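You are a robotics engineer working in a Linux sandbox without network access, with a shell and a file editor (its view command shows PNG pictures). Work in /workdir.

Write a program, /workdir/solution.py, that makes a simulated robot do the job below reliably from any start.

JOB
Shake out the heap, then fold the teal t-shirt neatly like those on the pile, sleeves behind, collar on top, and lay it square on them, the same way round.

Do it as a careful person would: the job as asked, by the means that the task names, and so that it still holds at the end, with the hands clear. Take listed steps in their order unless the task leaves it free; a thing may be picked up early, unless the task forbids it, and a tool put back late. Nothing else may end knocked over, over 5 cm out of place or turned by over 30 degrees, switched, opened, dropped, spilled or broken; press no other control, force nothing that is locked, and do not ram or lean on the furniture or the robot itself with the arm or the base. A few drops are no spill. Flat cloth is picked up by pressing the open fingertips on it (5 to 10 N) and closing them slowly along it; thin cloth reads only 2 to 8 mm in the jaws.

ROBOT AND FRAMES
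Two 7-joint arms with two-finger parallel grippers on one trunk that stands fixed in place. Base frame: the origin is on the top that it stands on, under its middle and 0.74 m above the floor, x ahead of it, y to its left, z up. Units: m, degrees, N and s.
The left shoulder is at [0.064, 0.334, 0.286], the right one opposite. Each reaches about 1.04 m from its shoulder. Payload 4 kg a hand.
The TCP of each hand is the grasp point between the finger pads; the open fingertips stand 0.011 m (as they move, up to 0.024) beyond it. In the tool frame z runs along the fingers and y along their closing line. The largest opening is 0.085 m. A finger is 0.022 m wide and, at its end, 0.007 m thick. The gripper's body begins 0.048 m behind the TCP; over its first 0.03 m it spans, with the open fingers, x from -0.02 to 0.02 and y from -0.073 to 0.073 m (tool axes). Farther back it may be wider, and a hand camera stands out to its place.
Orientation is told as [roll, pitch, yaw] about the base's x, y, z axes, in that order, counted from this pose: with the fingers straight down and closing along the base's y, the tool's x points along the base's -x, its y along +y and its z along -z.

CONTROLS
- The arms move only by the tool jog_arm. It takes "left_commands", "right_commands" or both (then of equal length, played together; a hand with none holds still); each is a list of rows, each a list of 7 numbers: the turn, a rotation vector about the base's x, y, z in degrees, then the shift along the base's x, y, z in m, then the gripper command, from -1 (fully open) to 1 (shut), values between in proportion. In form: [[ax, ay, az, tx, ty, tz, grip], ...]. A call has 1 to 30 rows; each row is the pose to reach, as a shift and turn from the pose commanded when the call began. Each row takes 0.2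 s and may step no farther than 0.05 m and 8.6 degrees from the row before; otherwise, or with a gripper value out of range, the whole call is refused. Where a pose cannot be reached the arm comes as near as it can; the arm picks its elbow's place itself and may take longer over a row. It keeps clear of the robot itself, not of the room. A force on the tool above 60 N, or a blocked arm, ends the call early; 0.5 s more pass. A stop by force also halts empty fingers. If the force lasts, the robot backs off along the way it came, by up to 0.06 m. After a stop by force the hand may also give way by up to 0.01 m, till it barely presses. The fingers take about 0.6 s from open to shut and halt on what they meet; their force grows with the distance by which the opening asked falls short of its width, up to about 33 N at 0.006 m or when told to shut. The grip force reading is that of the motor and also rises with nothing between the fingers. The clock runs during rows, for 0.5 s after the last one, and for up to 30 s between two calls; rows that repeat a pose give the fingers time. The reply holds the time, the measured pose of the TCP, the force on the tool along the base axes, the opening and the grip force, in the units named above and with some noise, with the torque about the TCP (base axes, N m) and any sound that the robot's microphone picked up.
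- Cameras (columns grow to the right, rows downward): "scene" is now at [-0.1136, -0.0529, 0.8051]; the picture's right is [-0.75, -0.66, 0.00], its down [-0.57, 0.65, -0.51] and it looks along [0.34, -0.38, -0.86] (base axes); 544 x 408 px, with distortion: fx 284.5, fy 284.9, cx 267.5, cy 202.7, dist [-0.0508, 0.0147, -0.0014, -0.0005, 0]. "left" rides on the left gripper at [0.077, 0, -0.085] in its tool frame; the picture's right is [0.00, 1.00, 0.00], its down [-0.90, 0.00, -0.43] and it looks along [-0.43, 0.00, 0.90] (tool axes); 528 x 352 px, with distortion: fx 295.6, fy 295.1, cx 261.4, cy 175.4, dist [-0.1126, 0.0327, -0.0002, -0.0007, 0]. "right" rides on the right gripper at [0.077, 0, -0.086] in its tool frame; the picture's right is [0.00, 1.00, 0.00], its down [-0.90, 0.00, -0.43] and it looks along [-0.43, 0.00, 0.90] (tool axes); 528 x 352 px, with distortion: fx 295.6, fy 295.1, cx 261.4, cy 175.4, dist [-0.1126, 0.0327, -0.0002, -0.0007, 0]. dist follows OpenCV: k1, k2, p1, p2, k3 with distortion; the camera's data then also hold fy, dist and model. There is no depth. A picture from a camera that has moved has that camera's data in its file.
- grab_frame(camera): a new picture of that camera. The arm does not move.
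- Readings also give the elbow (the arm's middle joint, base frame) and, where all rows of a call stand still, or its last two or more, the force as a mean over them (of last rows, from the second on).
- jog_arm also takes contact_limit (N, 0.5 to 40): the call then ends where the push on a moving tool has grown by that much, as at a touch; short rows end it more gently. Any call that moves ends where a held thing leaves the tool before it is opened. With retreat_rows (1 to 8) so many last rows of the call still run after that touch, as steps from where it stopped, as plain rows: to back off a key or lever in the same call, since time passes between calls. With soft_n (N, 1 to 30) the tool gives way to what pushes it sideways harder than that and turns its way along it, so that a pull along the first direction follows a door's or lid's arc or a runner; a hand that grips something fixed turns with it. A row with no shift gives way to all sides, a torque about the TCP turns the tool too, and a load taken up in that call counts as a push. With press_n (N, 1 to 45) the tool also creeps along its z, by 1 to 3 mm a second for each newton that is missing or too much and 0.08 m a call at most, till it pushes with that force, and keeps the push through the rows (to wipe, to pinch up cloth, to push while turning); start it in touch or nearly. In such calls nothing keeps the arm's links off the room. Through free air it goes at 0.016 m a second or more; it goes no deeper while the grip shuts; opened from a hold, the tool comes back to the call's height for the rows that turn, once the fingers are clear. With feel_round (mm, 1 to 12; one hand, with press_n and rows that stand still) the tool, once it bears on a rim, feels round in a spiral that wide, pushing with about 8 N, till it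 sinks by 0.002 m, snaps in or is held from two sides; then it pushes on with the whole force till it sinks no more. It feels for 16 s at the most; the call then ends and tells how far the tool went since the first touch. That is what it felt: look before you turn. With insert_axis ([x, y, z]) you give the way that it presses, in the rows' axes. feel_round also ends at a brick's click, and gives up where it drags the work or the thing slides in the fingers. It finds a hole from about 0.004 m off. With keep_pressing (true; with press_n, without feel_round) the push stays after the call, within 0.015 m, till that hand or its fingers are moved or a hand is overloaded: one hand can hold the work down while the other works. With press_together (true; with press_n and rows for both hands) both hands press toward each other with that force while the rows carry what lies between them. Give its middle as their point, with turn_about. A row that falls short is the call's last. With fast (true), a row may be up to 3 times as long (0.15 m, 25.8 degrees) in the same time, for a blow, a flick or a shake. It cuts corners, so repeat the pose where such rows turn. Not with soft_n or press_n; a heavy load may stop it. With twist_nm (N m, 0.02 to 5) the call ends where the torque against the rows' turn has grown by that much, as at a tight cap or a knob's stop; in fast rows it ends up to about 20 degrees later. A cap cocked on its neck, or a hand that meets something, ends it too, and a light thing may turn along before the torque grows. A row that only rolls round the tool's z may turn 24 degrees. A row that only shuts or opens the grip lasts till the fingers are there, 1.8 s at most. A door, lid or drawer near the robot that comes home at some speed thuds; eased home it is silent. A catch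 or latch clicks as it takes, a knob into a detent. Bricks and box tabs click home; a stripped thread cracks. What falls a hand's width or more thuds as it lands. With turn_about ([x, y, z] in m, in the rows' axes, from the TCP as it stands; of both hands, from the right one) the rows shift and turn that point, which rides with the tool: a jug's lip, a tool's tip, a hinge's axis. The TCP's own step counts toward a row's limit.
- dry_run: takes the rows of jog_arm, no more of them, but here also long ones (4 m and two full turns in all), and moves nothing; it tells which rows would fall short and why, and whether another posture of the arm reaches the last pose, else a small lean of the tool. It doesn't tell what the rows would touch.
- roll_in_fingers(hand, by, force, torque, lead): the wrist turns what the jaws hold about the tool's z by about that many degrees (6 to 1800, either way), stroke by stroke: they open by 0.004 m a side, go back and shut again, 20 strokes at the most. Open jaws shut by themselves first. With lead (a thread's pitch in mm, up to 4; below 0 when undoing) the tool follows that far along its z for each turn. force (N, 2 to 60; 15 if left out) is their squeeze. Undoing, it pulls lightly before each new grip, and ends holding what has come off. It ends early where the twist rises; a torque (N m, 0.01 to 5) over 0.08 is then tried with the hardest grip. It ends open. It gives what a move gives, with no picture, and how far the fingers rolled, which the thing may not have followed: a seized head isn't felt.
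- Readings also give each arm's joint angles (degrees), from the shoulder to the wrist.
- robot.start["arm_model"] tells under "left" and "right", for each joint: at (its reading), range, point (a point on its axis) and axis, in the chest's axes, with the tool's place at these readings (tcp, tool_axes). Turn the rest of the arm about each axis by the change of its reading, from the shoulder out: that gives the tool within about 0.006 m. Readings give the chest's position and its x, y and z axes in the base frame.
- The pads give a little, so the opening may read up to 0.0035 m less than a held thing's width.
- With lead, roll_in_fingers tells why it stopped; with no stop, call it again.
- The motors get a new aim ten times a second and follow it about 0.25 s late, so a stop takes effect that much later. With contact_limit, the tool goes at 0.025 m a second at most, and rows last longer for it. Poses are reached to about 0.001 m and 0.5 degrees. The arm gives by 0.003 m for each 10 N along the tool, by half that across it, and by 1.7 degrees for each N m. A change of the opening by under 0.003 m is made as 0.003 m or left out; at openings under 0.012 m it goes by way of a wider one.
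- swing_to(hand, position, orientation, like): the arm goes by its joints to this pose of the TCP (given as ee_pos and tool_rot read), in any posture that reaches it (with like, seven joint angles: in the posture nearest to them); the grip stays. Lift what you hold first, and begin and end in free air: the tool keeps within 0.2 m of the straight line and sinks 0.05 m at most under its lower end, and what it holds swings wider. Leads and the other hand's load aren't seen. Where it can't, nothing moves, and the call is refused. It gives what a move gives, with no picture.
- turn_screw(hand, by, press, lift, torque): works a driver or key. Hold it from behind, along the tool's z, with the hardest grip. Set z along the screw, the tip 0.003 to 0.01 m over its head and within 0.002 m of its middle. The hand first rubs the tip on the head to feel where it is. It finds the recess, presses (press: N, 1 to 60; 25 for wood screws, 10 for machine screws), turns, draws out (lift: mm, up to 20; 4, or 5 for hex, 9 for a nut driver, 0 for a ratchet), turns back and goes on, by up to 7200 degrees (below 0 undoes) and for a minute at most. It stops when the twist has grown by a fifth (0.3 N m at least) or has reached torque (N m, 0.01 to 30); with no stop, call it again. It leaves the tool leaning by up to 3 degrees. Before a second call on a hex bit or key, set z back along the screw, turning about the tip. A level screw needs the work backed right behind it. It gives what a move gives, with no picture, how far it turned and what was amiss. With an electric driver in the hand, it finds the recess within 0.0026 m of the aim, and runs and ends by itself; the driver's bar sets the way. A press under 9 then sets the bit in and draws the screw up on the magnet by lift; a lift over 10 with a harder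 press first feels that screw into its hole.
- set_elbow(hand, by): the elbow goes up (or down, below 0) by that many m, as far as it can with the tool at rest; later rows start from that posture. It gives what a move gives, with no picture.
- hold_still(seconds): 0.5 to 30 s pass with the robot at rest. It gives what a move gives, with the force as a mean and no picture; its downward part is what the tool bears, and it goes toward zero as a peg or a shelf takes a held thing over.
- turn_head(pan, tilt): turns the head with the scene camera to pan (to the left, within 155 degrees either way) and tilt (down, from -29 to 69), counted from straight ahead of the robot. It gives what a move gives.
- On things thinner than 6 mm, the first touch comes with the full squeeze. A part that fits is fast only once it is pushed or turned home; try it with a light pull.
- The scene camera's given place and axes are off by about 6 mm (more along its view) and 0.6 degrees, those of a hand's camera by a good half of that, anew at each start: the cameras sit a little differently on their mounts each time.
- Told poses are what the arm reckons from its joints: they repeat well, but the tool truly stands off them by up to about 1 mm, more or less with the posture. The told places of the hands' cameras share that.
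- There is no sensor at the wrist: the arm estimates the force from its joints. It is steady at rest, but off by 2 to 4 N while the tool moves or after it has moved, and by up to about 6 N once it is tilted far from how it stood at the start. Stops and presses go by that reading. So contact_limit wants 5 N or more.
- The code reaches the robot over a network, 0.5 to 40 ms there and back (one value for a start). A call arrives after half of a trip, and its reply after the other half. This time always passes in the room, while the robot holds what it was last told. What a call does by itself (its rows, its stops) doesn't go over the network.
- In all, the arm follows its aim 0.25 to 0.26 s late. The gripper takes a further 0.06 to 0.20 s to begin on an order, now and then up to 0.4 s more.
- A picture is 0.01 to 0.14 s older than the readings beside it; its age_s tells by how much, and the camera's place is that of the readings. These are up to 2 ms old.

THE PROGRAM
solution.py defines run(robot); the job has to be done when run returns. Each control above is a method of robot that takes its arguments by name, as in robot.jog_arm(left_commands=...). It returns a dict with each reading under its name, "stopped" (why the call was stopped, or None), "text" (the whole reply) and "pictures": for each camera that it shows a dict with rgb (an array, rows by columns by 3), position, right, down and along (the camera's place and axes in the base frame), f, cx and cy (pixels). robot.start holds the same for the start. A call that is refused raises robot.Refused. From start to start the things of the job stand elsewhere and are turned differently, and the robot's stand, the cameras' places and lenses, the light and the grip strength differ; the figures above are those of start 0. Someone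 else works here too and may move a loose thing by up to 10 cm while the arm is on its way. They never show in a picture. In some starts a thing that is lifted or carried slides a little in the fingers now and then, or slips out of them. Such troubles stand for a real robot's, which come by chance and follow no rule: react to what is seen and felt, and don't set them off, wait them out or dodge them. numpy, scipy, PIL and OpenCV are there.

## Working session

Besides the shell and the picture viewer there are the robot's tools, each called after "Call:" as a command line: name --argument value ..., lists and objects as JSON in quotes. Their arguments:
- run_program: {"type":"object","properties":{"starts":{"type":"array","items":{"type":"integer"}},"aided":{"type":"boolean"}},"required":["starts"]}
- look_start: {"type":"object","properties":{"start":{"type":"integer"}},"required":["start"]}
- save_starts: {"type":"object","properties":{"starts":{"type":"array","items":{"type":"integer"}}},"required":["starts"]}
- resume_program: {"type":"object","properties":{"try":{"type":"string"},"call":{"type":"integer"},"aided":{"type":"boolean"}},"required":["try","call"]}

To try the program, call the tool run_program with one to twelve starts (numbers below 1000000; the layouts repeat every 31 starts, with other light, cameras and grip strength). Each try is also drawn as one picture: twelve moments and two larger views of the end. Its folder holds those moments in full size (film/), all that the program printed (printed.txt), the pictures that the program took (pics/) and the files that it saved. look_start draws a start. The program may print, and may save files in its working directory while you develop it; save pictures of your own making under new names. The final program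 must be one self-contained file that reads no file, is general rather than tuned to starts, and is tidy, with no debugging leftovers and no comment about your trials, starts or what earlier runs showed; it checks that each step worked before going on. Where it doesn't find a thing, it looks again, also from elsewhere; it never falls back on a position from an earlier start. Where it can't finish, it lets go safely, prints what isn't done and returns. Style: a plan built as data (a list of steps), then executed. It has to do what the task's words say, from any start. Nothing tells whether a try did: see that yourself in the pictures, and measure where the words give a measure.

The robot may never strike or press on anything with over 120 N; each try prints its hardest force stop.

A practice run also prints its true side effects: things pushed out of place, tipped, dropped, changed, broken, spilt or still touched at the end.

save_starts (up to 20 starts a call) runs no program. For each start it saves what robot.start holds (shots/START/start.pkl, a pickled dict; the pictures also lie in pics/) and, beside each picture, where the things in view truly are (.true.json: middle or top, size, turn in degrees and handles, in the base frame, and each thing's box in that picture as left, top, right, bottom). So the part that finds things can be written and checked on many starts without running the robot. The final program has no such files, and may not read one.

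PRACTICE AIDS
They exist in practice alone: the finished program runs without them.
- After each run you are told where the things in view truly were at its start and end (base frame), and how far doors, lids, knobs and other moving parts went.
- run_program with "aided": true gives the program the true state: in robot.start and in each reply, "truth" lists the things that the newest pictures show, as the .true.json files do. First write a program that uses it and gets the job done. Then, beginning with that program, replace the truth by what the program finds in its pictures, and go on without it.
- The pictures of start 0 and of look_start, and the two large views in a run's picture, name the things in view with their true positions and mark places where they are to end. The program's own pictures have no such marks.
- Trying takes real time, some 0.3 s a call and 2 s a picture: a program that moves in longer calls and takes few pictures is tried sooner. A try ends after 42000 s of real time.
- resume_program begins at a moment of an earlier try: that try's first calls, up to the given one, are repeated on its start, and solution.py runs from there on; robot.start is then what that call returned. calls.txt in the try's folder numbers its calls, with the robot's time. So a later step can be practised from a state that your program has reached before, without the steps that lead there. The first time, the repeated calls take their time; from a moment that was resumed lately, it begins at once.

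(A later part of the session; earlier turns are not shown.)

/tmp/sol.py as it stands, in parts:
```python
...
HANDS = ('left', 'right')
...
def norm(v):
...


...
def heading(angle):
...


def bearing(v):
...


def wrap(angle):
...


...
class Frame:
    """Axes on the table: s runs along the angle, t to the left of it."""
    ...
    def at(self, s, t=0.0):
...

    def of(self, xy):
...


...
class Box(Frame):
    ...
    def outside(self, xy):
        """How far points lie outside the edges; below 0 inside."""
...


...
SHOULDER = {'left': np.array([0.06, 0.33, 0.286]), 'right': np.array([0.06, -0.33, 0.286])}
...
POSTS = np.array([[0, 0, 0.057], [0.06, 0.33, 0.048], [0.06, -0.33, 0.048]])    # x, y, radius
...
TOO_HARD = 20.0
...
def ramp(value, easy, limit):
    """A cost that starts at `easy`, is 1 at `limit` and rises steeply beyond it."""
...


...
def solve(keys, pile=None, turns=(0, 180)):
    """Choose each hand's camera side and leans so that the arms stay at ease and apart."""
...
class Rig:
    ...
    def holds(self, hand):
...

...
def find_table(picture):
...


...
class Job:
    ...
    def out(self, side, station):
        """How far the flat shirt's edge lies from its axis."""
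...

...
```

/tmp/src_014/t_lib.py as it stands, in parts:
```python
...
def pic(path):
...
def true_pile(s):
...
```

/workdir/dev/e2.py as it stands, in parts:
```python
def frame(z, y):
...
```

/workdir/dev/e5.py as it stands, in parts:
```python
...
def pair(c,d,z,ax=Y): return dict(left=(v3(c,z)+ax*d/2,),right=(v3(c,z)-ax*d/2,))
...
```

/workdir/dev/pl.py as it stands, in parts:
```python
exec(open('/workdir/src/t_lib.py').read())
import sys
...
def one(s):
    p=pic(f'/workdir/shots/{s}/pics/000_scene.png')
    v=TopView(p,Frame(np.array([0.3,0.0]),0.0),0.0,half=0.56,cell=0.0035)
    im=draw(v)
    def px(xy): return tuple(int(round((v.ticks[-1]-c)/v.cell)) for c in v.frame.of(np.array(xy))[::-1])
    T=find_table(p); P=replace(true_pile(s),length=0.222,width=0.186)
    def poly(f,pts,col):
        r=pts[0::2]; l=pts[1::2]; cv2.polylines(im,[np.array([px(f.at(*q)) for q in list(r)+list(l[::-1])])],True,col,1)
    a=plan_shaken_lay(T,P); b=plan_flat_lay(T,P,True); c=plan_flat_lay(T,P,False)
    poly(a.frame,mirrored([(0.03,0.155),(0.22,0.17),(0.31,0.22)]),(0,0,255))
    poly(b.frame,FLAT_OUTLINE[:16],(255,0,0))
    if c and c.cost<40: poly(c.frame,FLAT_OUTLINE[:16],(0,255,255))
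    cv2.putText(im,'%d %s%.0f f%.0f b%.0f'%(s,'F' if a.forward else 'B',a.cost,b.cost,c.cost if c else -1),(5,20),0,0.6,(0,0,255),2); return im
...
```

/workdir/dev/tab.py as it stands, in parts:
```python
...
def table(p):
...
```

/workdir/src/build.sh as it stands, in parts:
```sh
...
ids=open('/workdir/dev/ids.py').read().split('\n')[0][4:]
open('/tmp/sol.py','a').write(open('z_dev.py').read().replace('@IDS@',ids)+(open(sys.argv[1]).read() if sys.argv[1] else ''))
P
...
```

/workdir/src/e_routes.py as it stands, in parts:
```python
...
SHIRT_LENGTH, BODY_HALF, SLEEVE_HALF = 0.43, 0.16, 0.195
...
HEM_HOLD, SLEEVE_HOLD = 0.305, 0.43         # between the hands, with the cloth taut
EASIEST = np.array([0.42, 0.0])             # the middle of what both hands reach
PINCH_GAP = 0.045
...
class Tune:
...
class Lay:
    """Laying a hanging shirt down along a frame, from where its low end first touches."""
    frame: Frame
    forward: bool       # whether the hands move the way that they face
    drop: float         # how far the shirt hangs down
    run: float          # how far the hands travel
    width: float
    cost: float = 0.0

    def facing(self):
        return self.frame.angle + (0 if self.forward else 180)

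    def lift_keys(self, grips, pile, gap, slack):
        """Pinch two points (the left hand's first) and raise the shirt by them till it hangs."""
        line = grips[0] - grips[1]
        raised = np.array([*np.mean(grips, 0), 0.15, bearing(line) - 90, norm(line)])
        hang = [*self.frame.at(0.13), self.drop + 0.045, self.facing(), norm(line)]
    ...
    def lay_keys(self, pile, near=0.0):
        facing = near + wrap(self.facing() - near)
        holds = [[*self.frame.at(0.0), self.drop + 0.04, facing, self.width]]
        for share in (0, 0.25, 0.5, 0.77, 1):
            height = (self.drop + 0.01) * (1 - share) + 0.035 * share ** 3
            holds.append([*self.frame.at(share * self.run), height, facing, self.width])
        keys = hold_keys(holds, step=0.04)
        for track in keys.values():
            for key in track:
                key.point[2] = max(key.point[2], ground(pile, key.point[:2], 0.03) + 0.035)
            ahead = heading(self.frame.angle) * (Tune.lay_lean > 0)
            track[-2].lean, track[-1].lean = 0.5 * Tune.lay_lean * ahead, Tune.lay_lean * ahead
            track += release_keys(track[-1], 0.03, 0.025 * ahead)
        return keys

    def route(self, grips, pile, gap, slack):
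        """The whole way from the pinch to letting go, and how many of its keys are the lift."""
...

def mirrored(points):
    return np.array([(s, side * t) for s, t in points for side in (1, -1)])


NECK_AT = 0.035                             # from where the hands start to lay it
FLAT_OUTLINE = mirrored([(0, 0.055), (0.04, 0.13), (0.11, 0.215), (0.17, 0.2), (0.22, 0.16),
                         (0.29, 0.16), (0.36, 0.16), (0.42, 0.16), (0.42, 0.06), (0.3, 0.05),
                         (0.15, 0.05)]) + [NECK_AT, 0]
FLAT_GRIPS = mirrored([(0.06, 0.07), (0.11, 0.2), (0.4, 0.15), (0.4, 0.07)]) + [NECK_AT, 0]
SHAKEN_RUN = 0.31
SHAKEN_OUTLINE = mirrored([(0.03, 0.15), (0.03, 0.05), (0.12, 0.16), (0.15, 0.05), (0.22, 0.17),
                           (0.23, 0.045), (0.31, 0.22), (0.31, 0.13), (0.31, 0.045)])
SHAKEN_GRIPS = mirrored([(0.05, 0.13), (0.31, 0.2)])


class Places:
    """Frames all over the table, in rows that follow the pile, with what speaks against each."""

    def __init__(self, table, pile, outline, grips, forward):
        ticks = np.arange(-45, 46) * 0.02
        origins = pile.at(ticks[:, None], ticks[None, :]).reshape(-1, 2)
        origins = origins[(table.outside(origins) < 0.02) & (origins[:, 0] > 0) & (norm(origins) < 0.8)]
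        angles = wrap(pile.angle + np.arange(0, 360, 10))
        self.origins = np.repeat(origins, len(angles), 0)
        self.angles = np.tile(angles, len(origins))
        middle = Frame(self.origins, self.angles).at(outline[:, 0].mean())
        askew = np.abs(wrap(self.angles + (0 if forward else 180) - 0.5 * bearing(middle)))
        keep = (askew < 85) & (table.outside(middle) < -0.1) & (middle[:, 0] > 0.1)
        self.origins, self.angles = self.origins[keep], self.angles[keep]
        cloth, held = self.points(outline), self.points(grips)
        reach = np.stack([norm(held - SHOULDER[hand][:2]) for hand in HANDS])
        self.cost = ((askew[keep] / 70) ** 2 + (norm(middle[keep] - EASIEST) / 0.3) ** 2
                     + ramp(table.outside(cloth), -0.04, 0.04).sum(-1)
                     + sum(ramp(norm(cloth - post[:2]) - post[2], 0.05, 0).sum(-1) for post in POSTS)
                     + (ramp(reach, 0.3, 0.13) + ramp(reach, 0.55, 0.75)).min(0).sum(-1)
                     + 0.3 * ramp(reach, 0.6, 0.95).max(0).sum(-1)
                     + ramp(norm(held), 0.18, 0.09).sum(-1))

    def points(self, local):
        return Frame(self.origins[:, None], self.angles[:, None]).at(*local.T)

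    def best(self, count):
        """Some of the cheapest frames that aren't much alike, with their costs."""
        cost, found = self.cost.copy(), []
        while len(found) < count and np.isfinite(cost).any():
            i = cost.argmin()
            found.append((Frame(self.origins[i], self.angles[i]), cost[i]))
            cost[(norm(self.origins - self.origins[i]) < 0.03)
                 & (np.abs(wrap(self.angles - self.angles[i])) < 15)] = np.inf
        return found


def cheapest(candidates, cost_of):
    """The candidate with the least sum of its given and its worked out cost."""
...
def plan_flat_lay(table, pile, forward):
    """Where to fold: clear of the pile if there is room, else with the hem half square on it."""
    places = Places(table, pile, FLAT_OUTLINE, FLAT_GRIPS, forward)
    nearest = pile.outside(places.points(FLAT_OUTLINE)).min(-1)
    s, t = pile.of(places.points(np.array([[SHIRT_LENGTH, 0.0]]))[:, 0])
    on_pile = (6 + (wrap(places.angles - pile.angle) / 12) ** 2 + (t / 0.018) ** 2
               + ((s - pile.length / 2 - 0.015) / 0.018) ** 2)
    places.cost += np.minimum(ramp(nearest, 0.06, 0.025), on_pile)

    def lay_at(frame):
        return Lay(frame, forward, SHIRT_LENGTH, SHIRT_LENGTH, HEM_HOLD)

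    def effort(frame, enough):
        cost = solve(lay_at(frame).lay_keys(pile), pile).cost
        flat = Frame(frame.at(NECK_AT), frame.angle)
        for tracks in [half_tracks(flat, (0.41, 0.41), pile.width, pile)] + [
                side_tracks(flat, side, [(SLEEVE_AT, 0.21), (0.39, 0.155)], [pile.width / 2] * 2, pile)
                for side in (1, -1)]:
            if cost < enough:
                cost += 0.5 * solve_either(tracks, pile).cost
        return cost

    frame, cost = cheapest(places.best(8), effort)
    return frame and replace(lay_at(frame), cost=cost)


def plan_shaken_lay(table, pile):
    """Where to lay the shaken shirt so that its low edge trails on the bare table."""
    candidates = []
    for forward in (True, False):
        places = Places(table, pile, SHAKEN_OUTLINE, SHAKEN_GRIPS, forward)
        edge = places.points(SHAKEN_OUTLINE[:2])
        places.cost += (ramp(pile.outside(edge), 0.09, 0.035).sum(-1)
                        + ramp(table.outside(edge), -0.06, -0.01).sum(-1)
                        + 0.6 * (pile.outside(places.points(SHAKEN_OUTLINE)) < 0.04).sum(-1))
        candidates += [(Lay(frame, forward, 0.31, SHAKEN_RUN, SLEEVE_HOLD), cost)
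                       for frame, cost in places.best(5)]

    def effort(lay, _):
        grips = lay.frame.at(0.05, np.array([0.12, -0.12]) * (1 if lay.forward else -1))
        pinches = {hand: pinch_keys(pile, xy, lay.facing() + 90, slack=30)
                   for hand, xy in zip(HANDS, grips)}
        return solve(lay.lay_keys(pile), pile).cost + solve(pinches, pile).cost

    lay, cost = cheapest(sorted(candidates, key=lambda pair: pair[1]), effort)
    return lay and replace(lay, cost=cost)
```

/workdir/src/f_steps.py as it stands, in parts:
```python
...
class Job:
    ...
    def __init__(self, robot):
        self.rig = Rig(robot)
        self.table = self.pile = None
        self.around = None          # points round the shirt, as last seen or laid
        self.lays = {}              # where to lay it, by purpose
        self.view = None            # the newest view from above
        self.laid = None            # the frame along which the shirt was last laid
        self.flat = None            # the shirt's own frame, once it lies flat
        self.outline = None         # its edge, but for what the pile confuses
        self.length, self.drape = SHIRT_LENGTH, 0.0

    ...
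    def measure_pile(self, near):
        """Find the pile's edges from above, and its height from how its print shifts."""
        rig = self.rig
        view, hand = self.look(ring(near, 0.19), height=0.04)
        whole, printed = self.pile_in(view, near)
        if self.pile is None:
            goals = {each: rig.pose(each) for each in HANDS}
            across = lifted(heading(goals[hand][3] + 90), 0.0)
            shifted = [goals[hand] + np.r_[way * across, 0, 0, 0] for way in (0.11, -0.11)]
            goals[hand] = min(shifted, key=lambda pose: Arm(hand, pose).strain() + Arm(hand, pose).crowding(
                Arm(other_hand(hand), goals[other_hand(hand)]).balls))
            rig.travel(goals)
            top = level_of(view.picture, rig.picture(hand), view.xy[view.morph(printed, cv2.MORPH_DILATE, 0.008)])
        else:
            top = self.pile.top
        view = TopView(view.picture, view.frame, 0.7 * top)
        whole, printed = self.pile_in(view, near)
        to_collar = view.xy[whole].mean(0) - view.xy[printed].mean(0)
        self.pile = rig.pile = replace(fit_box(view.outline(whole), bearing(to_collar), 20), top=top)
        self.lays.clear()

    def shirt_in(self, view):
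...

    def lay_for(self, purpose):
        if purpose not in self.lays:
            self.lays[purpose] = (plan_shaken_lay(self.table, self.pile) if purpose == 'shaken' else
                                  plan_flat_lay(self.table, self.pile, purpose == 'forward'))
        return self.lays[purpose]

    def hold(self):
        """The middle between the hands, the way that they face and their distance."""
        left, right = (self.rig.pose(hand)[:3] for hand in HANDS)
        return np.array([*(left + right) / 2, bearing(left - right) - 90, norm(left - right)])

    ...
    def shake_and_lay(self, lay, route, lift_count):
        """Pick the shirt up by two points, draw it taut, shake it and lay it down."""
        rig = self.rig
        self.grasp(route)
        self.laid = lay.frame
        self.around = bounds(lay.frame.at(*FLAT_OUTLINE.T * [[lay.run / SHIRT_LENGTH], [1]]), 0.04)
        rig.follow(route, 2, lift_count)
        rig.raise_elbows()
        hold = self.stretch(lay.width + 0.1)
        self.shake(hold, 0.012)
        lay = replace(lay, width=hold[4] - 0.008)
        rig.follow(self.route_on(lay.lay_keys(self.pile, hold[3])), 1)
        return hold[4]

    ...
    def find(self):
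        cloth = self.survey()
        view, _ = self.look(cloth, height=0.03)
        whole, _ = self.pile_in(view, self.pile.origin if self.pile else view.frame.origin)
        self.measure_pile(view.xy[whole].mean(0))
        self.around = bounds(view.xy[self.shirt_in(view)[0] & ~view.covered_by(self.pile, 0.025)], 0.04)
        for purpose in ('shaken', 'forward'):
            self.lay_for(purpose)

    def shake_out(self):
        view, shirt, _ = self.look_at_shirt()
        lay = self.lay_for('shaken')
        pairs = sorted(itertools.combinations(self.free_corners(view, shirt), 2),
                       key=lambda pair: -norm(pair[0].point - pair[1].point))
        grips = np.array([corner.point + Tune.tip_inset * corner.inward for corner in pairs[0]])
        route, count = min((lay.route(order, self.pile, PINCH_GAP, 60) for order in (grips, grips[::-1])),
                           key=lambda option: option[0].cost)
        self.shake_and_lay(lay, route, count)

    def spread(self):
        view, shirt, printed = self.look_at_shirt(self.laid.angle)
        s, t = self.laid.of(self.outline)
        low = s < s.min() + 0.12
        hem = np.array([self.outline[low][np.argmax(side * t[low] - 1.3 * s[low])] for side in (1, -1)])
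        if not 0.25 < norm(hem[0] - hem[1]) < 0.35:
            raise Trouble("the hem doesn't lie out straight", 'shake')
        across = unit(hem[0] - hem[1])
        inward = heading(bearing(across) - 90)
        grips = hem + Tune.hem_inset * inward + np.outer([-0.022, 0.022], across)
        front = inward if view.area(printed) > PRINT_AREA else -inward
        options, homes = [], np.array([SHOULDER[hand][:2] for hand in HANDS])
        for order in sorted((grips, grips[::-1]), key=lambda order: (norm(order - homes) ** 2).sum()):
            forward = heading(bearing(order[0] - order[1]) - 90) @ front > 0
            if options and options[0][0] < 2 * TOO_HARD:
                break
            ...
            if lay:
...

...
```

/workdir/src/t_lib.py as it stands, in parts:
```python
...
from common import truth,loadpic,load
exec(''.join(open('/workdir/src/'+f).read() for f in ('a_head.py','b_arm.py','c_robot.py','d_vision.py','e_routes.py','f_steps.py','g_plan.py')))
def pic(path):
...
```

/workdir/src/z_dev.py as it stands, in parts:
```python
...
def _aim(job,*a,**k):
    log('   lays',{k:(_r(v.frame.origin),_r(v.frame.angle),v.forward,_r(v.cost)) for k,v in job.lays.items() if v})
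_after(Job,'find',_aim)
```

View /workdir/pics/v.png

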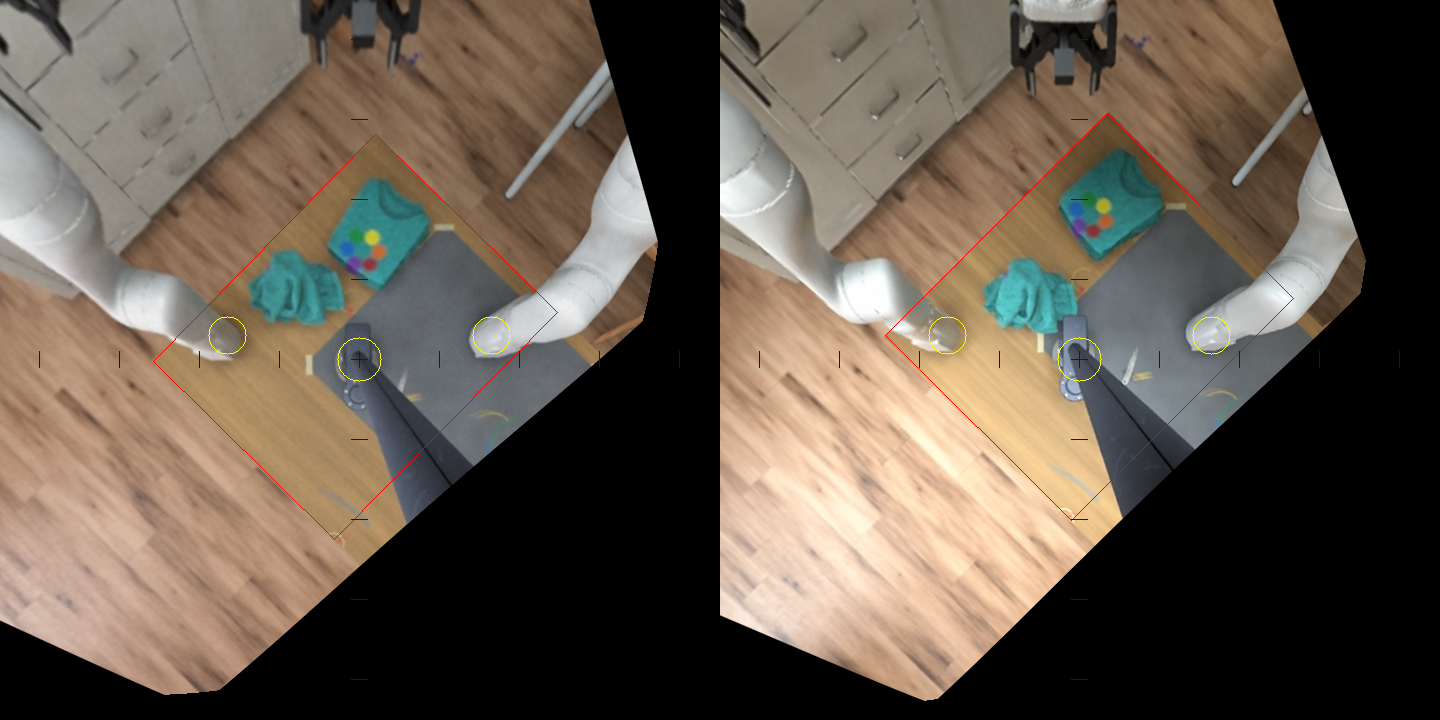

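```bash
cd /workdir/src && cat > /tmp/bs.py <<'P'
exec(open('/workdir/src/t_lib.py').read())
import sys
from multiprocessing import Pool
def one(s):
    p=pic(f'/workdir/shots/{s}/pics/000_scene.png')
    T=find_table(p); P=replace(true_pile(s),length=0.222,width=0.186)
    b=plan_flat_lay(T,P,True); out=['start %d flat %s %.0f cost %.1f'%(s,np.round(b.frame.origin,2),b.frame.angle,b.cost)]
    rows=[]
    for forward in (True,False):
        places=Places(T,P,SHAKEN_OUTLINE,SHAKEN_GRIPS,forward)
        edge = places.points(SHAKEN_OUTLINE[:2])
        places.cost += (ramp(P.outside(edge), 0.09, 0.035).sum(-1)+ ramp(T.outside(edge), -0.06, -0.01).sum(-1)+ 0.6 * (P.outside(places.points(SHAKEN_OUTLINE)) < 0.04).sum(-1))
        for ang in np.unique(places.angles):
            c=np.where(places.angles==ang,places.cost,np.inf); i=c.argmin()
            if c[i]>40: continue
            lay=Lay(Frame(places.origins[i],ang),forward,0.31,SHAKEN_RUN,SLEEVE_HOLD)
            t=time.time()
            own=solve(lay.lay_keys(P),P).cost
            grips=lay.frame.at(0.05,np.array([0.13,-0.13]))*1
            if not forward: grips=grips[::-1]
            cs=[b.route(o,P,0.045,20)[0].cost for o in (grips,grips[::-1])]
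            out.append('  %s ang %4.0f facing %4.0f at %s static %.1f lay %.1f same %.1f swap %.1f  (%.2fs)'%('F' if forward else 'B',ang,wrap(lay.facing()),np.round(places.origins[i],2),c[i],own,*cs,time.time()-t))
    return '\n'.join(out)
cv2.setNumThreads(1)
for o in Pool(2).imap(one,[int(a) for a in sys.argv[1:]]): print(o)
P
OMP_NUM_THREADS=1 OPENBLAS_NUM_THREADS=1 python3 /tmp/bs.py 3 16 18 6
```

```text
start 3 flat [0.11 0.16] -46 cost 22.2
  F ang  -96 facing  -96 at [0.24 0.1 ] static 9.8 lay 85.4 same 2.5 swap 4.5  (0.27s)
  F ang  -86 facing  -86 at [0.1  0.18] static 7.8 lay 3.5 same 8.6 swap 8.7  (0.27s)
  F ang  -76 facing  -76 at [0.06 0.2 ] static 6.9 lay 4.5 same 6.6 swap 14.2  (0.24s)
  F ang  -66 facing  -66 at [0.04 0.2 ] static 6.8 lay 4.5 same 34.1 swap 11.5  (0.23s)
  F ang  -56 facing  -56 at [0.   0.22] static 6.2 lay 7.1 same 72.0 swap 15.8  (0.28s)
  F ang  -46 facing  -46 at [0.17 0.07] static 6.2 lay 2.8 same 3.3 swap 9.8  (0.24s)
  F ang  -36 facing  -36 at [ 0.08 -0.01] static 5.6 lay 55.0 same 4.5 swap 24.6  (0.29s)
  F ang  -26 facing  -26 at [ 0.04 -0.  ] static 5.8 lay 25.3 same 6.8 swap 27.4  (0.32s)
  F ang  -16 facing  -16 at [ 0.04 -0.03] static 5.5 lay 51.6 same 7.5 swap 172.4  (0.33s)
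  F ang   -6 facing   -6 at [ 0.04 -0.  ] static 5.2 lay 5.7 same 10.0 swap 314.4  (0.29s)
  F ang    4 facing    4 at [ 0.05 -0.06] static 6.4 lay 119.5 same 21.9 swap 271.9  (0.29s)
  F ang   14 facing   14 at [ 0.08 -0.06] static 6.8 lay 26.3 same 13.4 swap 102.0  (0.29s)
  F ang   24 facing   24 at [0.02 0.01] static 6.6 lay 35.2 same 17.9 swap 13.7  (0.27s)
  F ang   34 facing   34 at [0.02 0.01] static 6.0 lay 143.1 same 11.7 swap 10.4  (0.23s)
  F ang   44 facing   44 at [ 0.08 -0.26] static 6.9 lay 67.9 same 20.8 swap 23.2  (0.23s)
  F ang   54 facing   54 at [0.   0.05] static 6.4 lay 4.8 same 7.7 swap 7.2  (0.25s)
  F ang   64 facing   64 at [ 0.03 -0.19] static 6.9 lay 4.7 same 31.0 swap 39.4  (0.19s)
  F ang   74 facing   74 at [ 0.06 -0.22] static 7.5 lay 4.8 same 36.1 swap 4.9  (0.27s)
  F ang   84 facing   84 at [ 0.08 -0.18] static 7.7 lay 3.7 same 38.8 swap 5.4  (0.21s)
  B ang -176 facing    4 at [ 0.43 -0.04] static 20.3 lay 8.6 same 2.5 swap 73.3  (0.32s)
  B ang -166 facing   14 at [ 0.43 -0.01] static 16.7 lay 4.4 same 3.1 swap 126.6  (0.34s)
  B ang -156 facing   24 at [0.43 0.03] static 7.6 lay 4.1 same 3.1 swap 66.7  (0.33s)
  B ang -146 facing   34 at [0.29 0.21] static 14.9 lay 254.5 same 9.2 swap 79.3  (0.33s)
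  B ang -136 facing   44 at [0.3  0.22] static 5.8 lay 209.9 same 8.8 swap 74.5  (0.33s)
  B ang -126 facing   54 at [0.27 0.25] static 11.7 lay 277.5 same 41.2 swap 70.9  (0.30s)
  B ang -116 facing   64 at [0.21 0.19] static 12.8 lay 91.8 same 12.1 swap 5.0  (0.28s)
  B ang -106 facing   74 at [0.16 0.2 ] static 7.4 lay 4.1 same 41.8 swap 3.7  (0.29s)
  B ang  -96 facing   84 at [0.13 0.23] static 7.8 lay 3.0 same 42.1 swap 3.2  (0.29s)
  B ang  -86 facing   94 at [0.09 0.23] static 7.2 lay 4.2 same 34.7 swap 4.1  (0.26s)
  B ang   74 facing -106 at [ 0.06 -0.29] static 25.4 lay 10.3 same 9.4 swap 24.0  (0.22s)
  B ang   84 facing  -96 at [ 0.09 -0.24] static 9.7 lay 5.4 same 6.9 swap 8.4  (0.27s)
  B ang   94 facing  -86 at [ 0.12 -0.24] static 7.8 lay 2.9 same 11.2 swap 7.1  (0.27s)
  B ang  104 facing  -76 at [ 0.16 -0.34] static 8.6 lay 3.5 same 517.2 swap 414.7  (0.28s)
  B ang  114 facing  -66 at [ 0.18 -0.35] static 7.4 lay 3.3 same 590.3 swap 658.1  (0.29s)
  B ang  124 facing  -56 at [ 0.21 -0.35] static 6.6 lay 4.9 same 553.9 swap 554.3  (0.32s)
  B ang  134 facing  -46 at [ 0.43 -0.19] static 7.8 lay 36.7 same 2.4 swap 98.6  (0.23s)
  B ang  144 facing  -36 at [ 0.42 -0.13] static 6.4 lay 5.3 same 2.4 swap 63.2  (0.29s)
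  B ang  154 facing  -26 at [ 0.38 -0.11] static 4.9 lay 7.1 same 2.5 swap 37.6  (0.29s)
  B ang  164 facing  -16 at [ 0.38 -0.11] static 6.4 lay 7.8 same 2.4 swap 16.4  (0.29s)
  B ang  174 facing   -6 at [ 0.38 -0.08] static 10.5 lay 30.0 same 2.3 swap 24.4  (0.31s)
start 16 flat [0.12 0.09] -42 cost 14.8
  F ang -102 facing -102 at [0.14 0.1 ] static 27.1 lay 4.3 same 117.0 swap 100.9  (0.29s)
  F ang  -92 facing  -92 at [0.26 0.12] static 7.3 lay 52.0 same 1.3 swap 3.4  (0.28s)
  F ang  -82 facing  -82 at [0.09 0.19] static 6.3 lay 4.2 same 4.3 swap 6.2  (0.25s)
  F ang  -72 facing  -72 at [0.04 0.23] static 5.8 lay 4.6 same 13.4 swap 6.2  (0.26s)
  F ang  -62 facing  -62 at [0.03 0.22] static 6.2 lay 5.6 same 32.2 swap 7.7  (0.25s)
  F ang  -52 facing  -52 at [0.22 0.06] static 5.7 lay 1.7 same 1.4 swap 6.2  (0.25s)
  F ang  -42 facing  -42 at [0.09 0.01] static 5.3 lay 46.1 same 14.6 swap 45.1  (0.29s)
  F ang  -32 facing  -32 at [ 0.08 -0.05] static 4.8 lay 163.9 same 5.4 swap 100.8  (0.31s)
  F ang  -22 facing  -22 at [ 0.07 -0.  ] static 3.8 lay 15.4 same 4.9 swap 94.5  (0.36s)
  F ang  -12 facing  -12 at [ 0.07 -0.03] static 4.2 lay 49.2 same 5.9 swap 160.5  (0.34s)
  F ang   -2 facing   -2 at [ 0.03 -0.01] static 4.7 lay 7.4 same 23.3 swap 200.5  (0.30s)
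  F ang    8 facing    8 at [0.04 0.  ] static 4.5 lay 5.4 same 42.8 swap 219.3  (0.32s)
  F ang   18 facing   18 at [0.03 0.02] static 4.1 lay 32.5 same 27.1 swap 45.3  (0.29s)
  F ang   28 facing   28 at [ 0.05 -0.02] static 4.4 lay 6.0 same 16.7 swap 11.1  (0.28s)
  F ang   38 facing   38 at [ 0.09 -0.03] static 4.6 lay 4.8 same 34.7 swap 13.3  (0.24s)
  F ang   48 facing   48 at [ 0.17 -0.16] static 5.7 lay 20.3 same 3.2 swap 4.2  (0.34s)
  F ang   58 facing   58 at [0.03 0.04] static 5.3 lay 6.5 same 6.1 swap 24.1  (0.30s)
  F ang   68 facing   68 at [ 0.03 -0.21] static 5.6 lay 4.1 same 21.1 swap 3.7  (0.24s)
  F ang   78 facing   78 at [ 0.07 -0.2 ] static 6.3 lay 4.3 same 15.2 swap 3.8  (0.27s)
  F ang   88 facing   88 at [ 0.12 -0.17] static 35.9 lay 4.2 same 10.1 swap 7.4  (0.22s)
  B ang -172 facing    8 at [ 0.46 -0.08] static 17.4 lay 3.5 same 2.5 swap 56.3  (0.35s)
  B ang -162 facing   18 at [ 0.29 -0.16] static 14.3 lay 190.4 same 3.9 swap 38.8  (0.33s)
  B ang -152 facing   28 at [ 0.27 -0.13] static 10.7 lay 129.8 same 3.6 swap 10.4  (0.34s)
  B ang -142 facing   38 at [0.29 0.24] static 4.5 lay 273.8 same 17.5 swap 114.0  (0.28s)
  B ang -132 facing   48 at [0.24 0.26] static 4.5 lay 195.6 same 211.5 swap 229.6  (0.28s)
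  B ang -122 facing   58 at [0.22 0.16] static 7.2 lay 101.4 same 7.9 swap 7.0  (0.34s)
  B ang -112 facing   68 at [0.17 0.16] static 5.6 lay 5.0 same 7.0 swap 2.1  (0.31s)
  B ang -102 facing   78 at [0.15 0.19] static 5.5 lay 3.2 same 10.0 swap 1.7  (0.28s)
  B ang  -92 facing   88 at [0.11 0.21] static 6.3 lay 4.1 same 8.5 swap 2.4  (0.28s)
  B ang  -82 facing   98 at [0.09 0.27] static 10.0 lay 6.2 same 13.8 swap 3.9  (0.27s)
  B ang   78 facing -102 at [ 0.07 -0.26] static 9.9 lay 6.8 same 6.2 swap 9.8  (0.24s)
  B ang   88 facing  -92 at [ 0.1  -0.23] static 6.0 lay 3.7 same 6.7 swap 6.3  (0.28s)
  B ang   98 facing  -82 at [ 0.17 -0.39] static 7.2 lay 3.9 same 585.8 swap 641.5  (0.27s)
  B ang  108 facing  -72 at [ 0.17 -0.36] static 6.7 lay 3.1 same 589.0 swap 654.6  (0.28s)
  B ang  118 facing  -62 at [ 0.2  -0.36] static 5.8 lay 3.8 same 589.5 swap 678.6  (0.29s)
  B ang  128 facing  -52 at [ 0.44 -0.22] static 7.2 lay 3.7 same 1.7 swap 114.1  (0.28s)
  B ang  138 facing  -42 at [ 0.41 -0.14] static 5.1 lay 7.9 same 1.7 swap 144.6  (0.29s)
  B ang  148 facing  -32 at [ 0.4  -0.13] static 5.7 lay 5.0 same 1.7 swap 26.0  (0.25s)
  B ang  158 facing  -22 at [ 0.45 -0.16] static 7.0 lay 8.5 same 1.4 swap 13.2  (0.29s)
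  B ang  168 facing  -12 at [ 0.35 -0.07] static 5.0 lay 9.6 same 1.9 swap 38.1  (0.30s)
  B ang  178 facing   -2 at [ 0.46 -0.11] static 11.6 lay 37.0 same 1.5 swap 46.1  (0.31s)
start 18 flat [0.12 0.07] -37 cost 14.8
  F ang -117 facing -117 at [ 0.19 -0.09] static 22.9 lay 102.3 same 25.2 swap 5.4  (0.27s)
  F ang  -97 facing  -97 at [0.12 0.12] static 9.1 lay 3.6 same 77.2 swap 39.5  (0.24s)
  F ang  -87 facing  -87 at [0.1  0.18] static 6.5 lay 3.4 same 4.6 swap 5.7  (0.27s)
  F ang  -77 facing  -77 at [0.07 0.21] static 5.7 lay 4.4 same 6.3 swap 5.5  (0.26s)
  F ang  -67 facing  -67 at [0.04 0.21] static 5.6 lay 4.7 same 24.5 swap 5.8  (0.23s)
  F ang  -57 facing  -57 at [0.01 0.21] static 5.0 lay 6.9 same 71.0 swap 10.7  (0.23s)
  F ang  -47 facing  -47 at [0.12 0.04] static 5.4 lay 7.2 same 31.1 swap 37.2  (0.27s)
  F ang  -37 facing  -37 at [0.06 0.01] static 5.0 lay 25.3 same 17.0 swap 53.9  (0.29s)
  F ang  -27 facing  -27 at [ 0.03 -0.01] static 4.1 lay 65.4 same 6.2 swap 35.2  (0.33s)
  F ang  -17 facing  -17 at [ 0.08 -0.03] static 3.7 lay 44.8 same 5.6 swap 230.1  (0.36s)
  F ang   -7 facing   -7 at [ 0.05 -0.  ] static 4.2 lay 5.4 same 7.3 swap 172.7  (0.33s)
  F ang    3 facing    3 at [ 0.02 -0.  ] static 4.7 lay 5.7 same 48.3 swap 228.4  (0.29s)
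  F ang   13 facing   13 at [ 0.06 -0.02] static 4.7 lay 4.7 same 9.7 swap 158.5  (0.33s)
  F ang   23 facing   23 at [ 0.03 -0.01] static 4.3 lay 6.0 same 21.9 swap 15.8  (0.27s)
  F ang   33 facing   33 at [0.02 0.03] static 4.4 lay 200.7 same 11.0 swap 10.4  (0.28s)
  F ang   43 facing   43 at [ 0.12 -0.05] static 5.0 lay 4.7 same 31.9 swap 34.0  (0.29s)
  F ang   53 facing   53 at [0.01 0.04] static 5.2 lay 7.6 same 6.1 swap 39.4  (0.28s)
  F ang   63 facing   63 at [ 0.18 -0.2 ] static 5.7 lay 7.8 same 2.7 swap 3.8  (0.27s)
  F ang   73 facing   73 at [ 0.06 -0.21] static 5.6 lay 4.8 same 8.9 swap 3.4  (0.25s)
  F ang   83 facing   83 at [ 0.08 -0.19] static 5.4 lay 3.8 same 15.2 swap 4.0  (0.22s)
  F ang   93 facing   93 at [ 0.11 -0.16] static 31.3 lay 3.0 same 21.6 swap 5.3  (0.21s)
  B ang -177 facing    3 at [ 0.46 -0.09] static 18.5 lay 6.8 same 1.5 swap 55.8  (0.32s)
  B ang -167 facing   13 at [ 0.47 -0.04] static 20.8 lay 2.8 same 2.4 swap 97.5  (0.35s)
  B ang -157 facing   23 at [ 0.28 -0.14] static 13.5 lay 139.3 same 3.4 swap 13.4  (0.35s)
  B ang -147 facing   33 at [ 0.3  -0.18] static 7.7 lay 4.3 same 2.7 swap 9.2  (0.34s)
  B ang -137 facing   43 at [0.28 0.25] static 4.3 lay 282.5 same 21.7 swap 45.3  (0.29s)
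  B ang -127 facing   53 at [0.27 0.26] static 5.4 lay 261.7 same 59.7 swap 49.8  (0.32s)
  B ang -117 facing   63 at [0.21 0.18] static 6.1 lay 80.2 same 8.4 swap 4.3  (0.32s)
  B ang -107 facing   73 at [0.17 0.16] static 5.5 lay 4.1 same 7.3 swap 1.6  (0.28s)
  B ang  -97 facing   83 at [0.14 0.22] static 6.5 lay 3.3 same 16.6 swap 2.2  (0.27s)
  B ang  -87 facing   93 at [0.1  0.24] static 6.1 lay 4.3 same 10.4 swap 2.8  (0.28s)
  B ang  -77 facing  103 at [0.06 0.28] static 15.3 lay 5.4 same 13.7 swap 6.2  (0.33s)
  B ang   73 facing -107 at [ 0.05 -0.3 ] static 38.6 lay 41.6 same 13.6 swap 33.1  (0.27s)
  B ang   83 facing  -97 at [ 0.08 -0.24] static 6.7 lay 5.5 same 5.9 swap 7.3  (0.28s)
  B ang   93 facing  -87 at [ 0.13 -0.23] static 6.4 lay 3.3 same 13.0 swap 4.6  (0.28s)
  B ang  103 facing  -77 at [ 0.16 -0.36] static 6.4 lay 3.6 same 542.4 swap 619.0  (0.29s)
  B ang  113 facing  -67 at [ 0.19 -0.36] static 5.4 lay 4.3 same 637.7 swap 639.6  (0.28s)
  B ang  123 facing  -57 at [ 0.21 -0.35] static 5.7 lay 7.2 same 571.9 swap 586.2  (0.29s)
  B ang  133 facing  -47 at [ 0.45 -0.2 ] static 6.8 lay 2.6 same 1.5 swap 71.7  (0.30s)
  B ang  143 facing  -37 at [ 0.43 -0.14] static 4.7 lay 4.1 same 1.5 swap 85.4  (0.29s)
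  B ang  153 facing  -27 at [ 0.38 -0.1 ] static 4.9 lay 7.9 same 1.5 swap 18.9  (0.26s)
  B ang  163 facing  -17 at [ 0.4  -0.08] static 8.3 lay 6.6 same 1.3 swap 42.1  (0.30s)
  B ang  173 facing   -7 at [ 0.36 -0.07] static 4.5 lay 12.9 same 1.7 swap 59.6  (0.31s)
start 6 flat [0.19 0.14] -46 cost 13.3
  F ang -116 facing -116 at [ 0.2 -0.1] static 11.5 lay 44.7 same 8.6 swap 3.3  (0.29s)
  F ang -106 facing -106 at [ 0.15 -0.08] static 30.5 lay 182.0 same 61.4 swap 8.0  (0.21s)
  F ang  -96 facing  -96 at [0.14 0.13] static 26.5 lay 5.2 same 36.7 swap 54.6  (0.24s)
  F ang  -86 facing  -86 at [0.1  0.17] static 5.9 lay 3.8 same 6.4 swap 7.0  (0.27s)
  F ang  -76 facing  -76 at [0.19 0.2 ] static 5.5 lay 93.9 same 0.7 swap 8.3  (0.21s)
  F ang  -66 facing  -66 at [0.17 0.22] static 5.4 lay 48.5 same 0.8 swap 8.0  (0.24s)
  F ang  -56 facing  -56 at [0.08 0.29] static 4.5 lay 177.8 same 4.7 swap 58.4  (0.32s)
  F ang  -46 facing  -46 at [0.06 0.27] static 3.7 lay 94.1 same 6.5 swap 52.4  (0.25s)
  F ang  -36 facing  -36 at [ 0.06 -0.04] static 4.2 lay 204.3 same 4.7 swap 78.1  (0.31s)
  F ang  -26 facing  -26 at [0.04 0.01] static 4.1 lay 8.5 same 5.2 swap 87.8  (0.33s)
  F ang  -16 facing  -16 at [ 0.08 -0.01] static 3.4 lay 8.5 same 4.2 swap 165.7  (0.35s)
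  F ang   -6 facing   -6 at [0.06 0.02] static 3.8 lay 15.8 same 8.5 swap 184.1  (0.34s)
  F ang    4 facing    4 at [0.04 0.01] static 3.9 lay 5.6 same 46.6 swap 178.3  (0.31s)
  F ang   14 facing   14 at [0.04 0.03] static 3.7 lay 51.0 same 9.5 swap 216.7  (0.32s)
  F ang   24 facing   24 at [0.04 0.01] static 3.3 lay 22.8 same 15.8 swap 12.7  (0.28s)
  F ang   34 facing   34 at [ 0.08 -0.01] static 3.7 lay 6.8 same 5.3 swap 6.6  (0.34s)
  F ang   44 facing   44 at [0.   0.11] static 3.8 lay 4.6 same 39.8 swap 7.4  (0.29s)
  F ang   54 facing   54 at [0.02 0.09] static 4.4 lay 3.5 same 16.8 swap 4.0  (0.30s)
  F ang   64 facing   64 at [0.06 0.05] static 4.9 lay 5.2 same 5.7 swap 2.0  (0.26s)
  F ang   74 facing   74 at [ 0.19 -0.21] static 5.4 lay 65.0 same 2.1 swap 6.5  (0.30s)
  F ang   84 facing   84 at [ 0.1  -0.16] static 5.6 lay 4.2 same 36.9 swap 7.4  (0.22s)
  F ang   94 facing   94 at [ 0.13 -0.14] static 38.1 lay 3.7 same 52.8 swap 24.3  (0.22s)
  B ang -176 facing    4 at [ 0.48 -0.07] static 7.3 lay 3.5 same 0.9 swap 59.7  (0.33s)
  B ang -166 facing   14 at [ 0.49 -0.03] static 8.7 lay 1.2 same 1.1 swap 60.7  (0.34s)
  B ang -156 facing   24 at [0.29 0.24] static 6.7 lay 109.3 same 16.2 swap 125.3  (0.29s)
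  B ang -146 facing   34 at [0.3  0.26] static 4.0 lay 199.0 same 8.0 swap 91.9  (0.28s)
  B ang -136 facing   44 at [0.34 0.21] static 4.0 lay 47.6 same 4.2 swap 57.0  (0.33s)
  B ang -126 facing   54 at [0.27 0.28] static 4.3 lay 255.7 same 67.9 swap 15.2  (0.27s)
  B ang -116 facing   64 at [0.19 0.34] static 4.8 lay 4.9 same 633.5 swap 695.2  (0.26s)
  B ang -106 facing   74 at [0.16 0.17] static 5.5 lay 3.8 same 9.1 swap 1.1  (0.30s)
  B ang  -96 facing   84 at [0.13 0.2 ] static 5.6 lay 3.4 same 9.4 swap 1.2  (0.29s)
  B ang  -86 facing   94 at [0.09 0.25] static 6.1 lay 3.8 same 24.1 swap 2.6  (0.30s)
  B ang  -76 facing  104 at [0.06 0.27] static 10.7 lay 6.5 same 39.8 swap 5.1  (0.30s)
  B ang   74 facing -106 at [ 0.05 -0.29] static 28.0 lay 8.2 same 9.7 swap 33.6  (0.25s)
  B ang   84 facing  -96 at [ 0.08 -0.24] static 5.9 lay 5.2 same 4.6 swap 6.4  (0.27s)
  B ang   94 facing  -86 at [ 0.12 -0.19] static 5.5 lay 5.2 same 4.8 swap 3.4  (0.28s)
  B ang  104 facing  -76 at [ 0.19 -0.38] static 6.4 lay 10.3 same 761.4 swap 628.2  (0.28s)
  B ang  114 facing  -66 at [ 0.19 -0.35] static 4.8 lay 5.4 same 741.8 swap 711.5  (0.29s)
  B ang  124 facing  -56 at [ 0.21 -0.34] static 4.7 lay 11.3 same 706.0 swap 676.4  (0.29s)
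  B ang  134 facing  -46 at [0.3  0.03] static 5.3 lay 139.7 same 0.8 swap 7.4  (0.25s)
  B ang  144 facing  -36 at [ 0.44 -0.11] static 4.3 lay 5.2 same 0.8 swap 41.9  (0.26s)
  B ang  154 facing  -26 at [ 0.4  -0.07] static 5.1 lay 6.6 same 0.8 swap 21.2  (0.25s)
  B ang  164 facing  -16 at [ 0.51 -0.1 ] static 6.7 lay 2.7 same 0.7 swap 35.8  (0.27s)
  B ang  174 facing   -6 at [ 0.37 -0.04] static 4.1 lay 9.6 same 0.9 swap 39.5  (0.27s)
```

```bash
cd /workdir/src && python3 - <<'P'
s=open('e_routes.py').read()
a=s.index("def mirrored(points):"); b=s.index("    def points(self, local):")
s=s[:a]+'''def mirrored(points):
    return np.array([(s, side * t) for s, t in points for side in (1, -1)])


NECK_AT = 0.035                             # from where the hands start to lay it
FLAT_EDGE = np.array([(0, 0.055), (0.04, 0.13), (0.11, 0.215), (0.17, 0.2), (0.22, 0.16),
                      (0.29, 0.16), (0.36, 0.16), (0.42, 0.16)]) + [NECK_AT, 0]
FLAT_GRIPS = mirrored([(0.06, 0.07), (0.11, 0.2), (0.4, 0.15), (0.4, 0.07)]) + [NECK_AT, 0]
SHAKEN_RUN, SHAKEN_END = 0.29, 0.34         # the hands' way, and their distance at its end
SHAKEN_EDGE = np.array([(0.0, 0.15), (0.04, 0.16), (0.12, 0.16), (0.2, 0.16), (SHAKEN_RUN, 0.17)])
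SHAKEN_GRIPS = mirrored([(0.05, 0.13)])


class Places:
    """Frames all over the table, in rows that follow the pile, with what speaks against each."""

    def __init__(self, table, pile, edge, grips, forward, turn):
        ticks = np.arange(-45, 46) * 0.02
        origins = pile.at(ticks[:, None], ticks[None, :]).reshape(-1, 2)
        origins = origins[(table.outside(origins) < 0.02) & (origins[:, 0] > 0) & (norm(origins) < 0.8)]
        angles = wrap(pile.angle + np.arange(0, 360, 10))
        self.origins = np.repeat(origins, len(angles), 0)
        self.angles = np.tile(angles, len(origins))
        middle = Frame(self.origins, self.angles).at(edge[:, 0].mean())
        askew = np.abs(wrap(self.angles + (0 if forward else 180) - 0.5 * bearing(middle)))
        keep = (askew < turn) & (table.outside(middle) < -0.1) & (middle[:, 0] > 0.1)
        self.origins, self.angles = self.origins[keep], self.angles[keep]
        self.cloth, held = self.points(mirrored(np.vstack([edge, edge[1::2] / [1, 3]]))), self.points(grips)
        reach = np.stack([norm(held - SHOULDER[hand][:2]) for hand in HANDS])
        s, t = Frame(self.origins[:, None], self.angles[:, None]).of(POSTS[:, :2])
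        beside = np.max([np.abs(t) - np.interp(s, *edge.T), edge[0, 0] - s, s - edge[-1, 0]], 0)
        self.cost = ((askew[keep] / 70) ** 2 + (norm(middle[keep] - EASIEST) / 0.3) ** 2
                     + ramp(table.outside(self.cloth), -0.04, 0.04).sum(-1)
                     + 2 * ramp(beside - POSTS[:, 2], 0.05, -0.01).sum(-1)
                     + (ramp(reach, 0.3, 0.13) + ramp(reach, 0.55, 0.75)).min(0).sum(-1)
                     + 0.3 * ramp(reach, 0.6, 0.95).max(0).sum(-1)
                     + ramp(norm(held), 0.18, 0.09).sum(-1))

'''+s[b:]
s=s.replace('''    def best(self, count):
        """Some of the cheapest frames that aren't much alike, with their costs."""''','''    def best(self, count, apart):
        """Some of the cheapest frames that aren't much alike, with their costs."""''')
s=s.replace("cost[(norm(self.origins - self.origins[i]) < 0.03)","cost[(norm(self.origins - self.origins[i]) < apart)")
s=s.replace('''    places = Places(table, pile, FLAT_OUTLINE, FLAT_GRIPS, forward)
    nearest = pile.outside(places.points(FLAT_OUTLINE)).min(-1)''','''    places = Places(table, pile, FLAT_EDGE, FLAT_GRIPS, forward, 85)
    nearest = pile.outside(places.cloth).min(-1)''')
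s=s.replace("cheapest(places.best(8), effort)","cheapest(places.best(8, 0.03), effort)")
s=s.replace("return Lay(frame, forward, SHIRT_LENGTH, SHIRT_LENGTH, HEM_HOLD)","return Lay(frame, forward, SHIRT_LENGTH, SHIRT_LENGTH, HEM_HOLD, np.inf, 0.035)")
a=s.index("def plan_shaken_lay")
s=s[:a]+'''def spreads(grips, front, flat_lays, pile, gap):
    """The ways to take a hem by two grips and lay the shirt face down, and their costs."""
    options, homes = [], np.array([SHOULDER[hand][:2] for hand in HANDS])
    for order in sorted((grips, grips[::-1]), key=lambda order: (norm(order - homes) ** 2).sum()):
        lay = flat_lays[bool(heading(bearing(order[0] - order[1]) - 90) @ front > 0)]
        if lay and lay.cost < min([option[0] for option in options] + [4 * TOO_HARD]):
            route, count = lay.route(order, pile, gap, 20)
            options.append((route.cost + lay.cost, lay, route, count))
    return min(options, key=lambda option: option[0], default=(np.inf, None, None, 0))


def plan_shaken_lay(table, pile, flat_lays):
    """Where to lay the shaken shirt so that its hem can be taken, whichever side is up."""
    candidates = []
    for forward in (True, False):
        places = Places(table, pile, SHAKEN_EDGE, SHAKEN_GRIPS, forward, 110)
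        hem = places.points(mirrored(SHAKEN_EDGE[1:2]))
        ends = places.points(mirrored([(SHAKEN_RUN, SHAKEN_END / 2)])[::1 if forward else -1])
        reach = norm(ends - np.array([SHOULDER[hand][:2] for hand in HANDS]))
        places.cost += (ramp(pile.outside(hem), 0.09, 0.03).sum(-1)
                        + ramp(table.outside(hem), -0.06, 0.0).sum(-1)
                        + 0.4 * (pile.outside(places.cloth) < 0.04).sum(-1)
                        + 2 * (ramp(reach, 0.3, 0.13) + ramp(reach, 0.6, 0.8)).sum(-1))
        candidates += [(Lay(frame, forward, 0.31, SHAKEN_RUN, SLEEVE_HOLD, SHAKEN_END, 0.06), cost)
                       for frame, cost in places.best(14, 0.1)]
    least = min(lay.cost for lay in flat_lays.values() if lay)

    def effort(lay, enough):
        cost = solve(lay.lay_keys(pile), pile).cost
        for front in heading(lay.frame.angle + np.array([0, 180])):
            if cost < enough:
                cost += 0.5 * (spreads(lay.frame.at(*SHAKEN_GRIPS.T), front, flat_lays, pile,
                                       PINCH_GAP)[0] - least)
        return cost

    lay, cost = cheapest(sorted(candidates, key=lambda pair: pair[1]), effort)
    return lay and replace(lay, cost=cost)
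'''
s=s.replace('''    width: float
    cost: float = 0.0
''','''    width: float        # between the hands
    narrowed: float     # the most of that at the end
    height: float       # at which they let go
    cost: float = 0.0
''')
s=s.replace('''            height = (self.drop + 0.01) * (1 - share) + 0.035 * share ** 3
            holds.append([*self.frame.at(share * self.run), height, facing, self.width])''','''            height = (self.drop + 0.01) * (1 - share) + self.height * share ** 3
            width = self.width - max(self.width - self.narrowed, 0) * share ** 3
            holds.append([*self.frame.at(share * self.run), height, facing, width])''')
open('e_routes.py','w').write(s)

s=open('f_steps.py').read()
a=s.index("    def lay_for(self, purpose):"); b=s.index("    def hold(self):")
s=s[:a]+s[b:]
s=s.replace("        self.lays = {}              # where to lay it, by purpose\n","        self.shaken_lay = None      # where to lay it once it is shaken out\n        self.flat_lays = {}         # where to lay it for folding, going forward or not\n")
s=s.replace("        self.lays.clear()\n","")
s=s.replace('''        for purpose in ('shaken', 'forward'):
            self.lay_for(purpose)
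''','''        self.flat_lays = {forward: plan_flat_lay(self.table, self.pile, forward) for forward in (True, False)}
        self.shaken_lay = plan_shaken_lay(self.table, self.pile, self.flat_lays)
''')
s=s.replace("lay = self.lay_for('shaken')","lay = self.shaken_lay")
a=s.index("        options, homes = [], np.array"); b=s.index("        self.shake_and_lay(lay, route, count)\n        self.flat")
s=s[:a]+"        _, lay, route, count = spreads(grips, front, self.flat_lays, self.pile, Tune.hem_gap)\n"+s[b:]
s=s.replace("lay.frame.at(*FLAT_OUTLINE.T * [[lay.run / SHIRT_LENGTH], [1]])","lay.frame.at(*mirrored(FLAT_EDGE * [lay.run / SHIRT_LENGTH, 1]).T)")
open('f_steps.py','w').write(s)
s=open('z_dev.py').read()
s=s.replace("for k,v in job.lays.items() if v}","for k,v in dict(job.flat_lays,shaken=job.shaken_lay).items() if v}")
open('z_dev.py','w').write(s)
s=open('/workdir/dev/pl.py').read()
s=s.replace("a=plan_shaken_lay(T,P); b=plan_flat_lay(T,P,True); c=plan_flat_lay(T,P,False)","t0=time.time(); b=plan_flat_lay(T,P,True); c=plan_flat_lay(T,P,False); a=plan_shaken_lay(T,P,{True:b,False:c}); print(s,round(time.time()-t0,1),end='; ',flush=True)")
s=s.replace("mirrored([(0.03,0.155),(0.22,0.17),(0.31,0.22)])","mirrored([(0.03,0.155),(0.22,0.16),(0.29,0.19)])").replace("FLAT_OUTLINE[:16]","mirrored(FLAT_EDGE)")
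open('/workdir/dev/pl.py','w').write(s)
P
OMP_NUM_THREADS=1 OPENBLAS_NUM_THREADS=1 python3 ../dev/pl.py 1 2 3 4 6 11 16 18 21 26 0 19 29 14 5
```

```text
3 4.1; 1 6.2; 4 5.7; 2 6.8; 6 4.6; 16 5.0; 11 4.7; 18 6.1; 21 5.9; 26 5.7; 0 11.8; 29 12.6; 19 13.1; 14 13.0; 5 14.1; 
```

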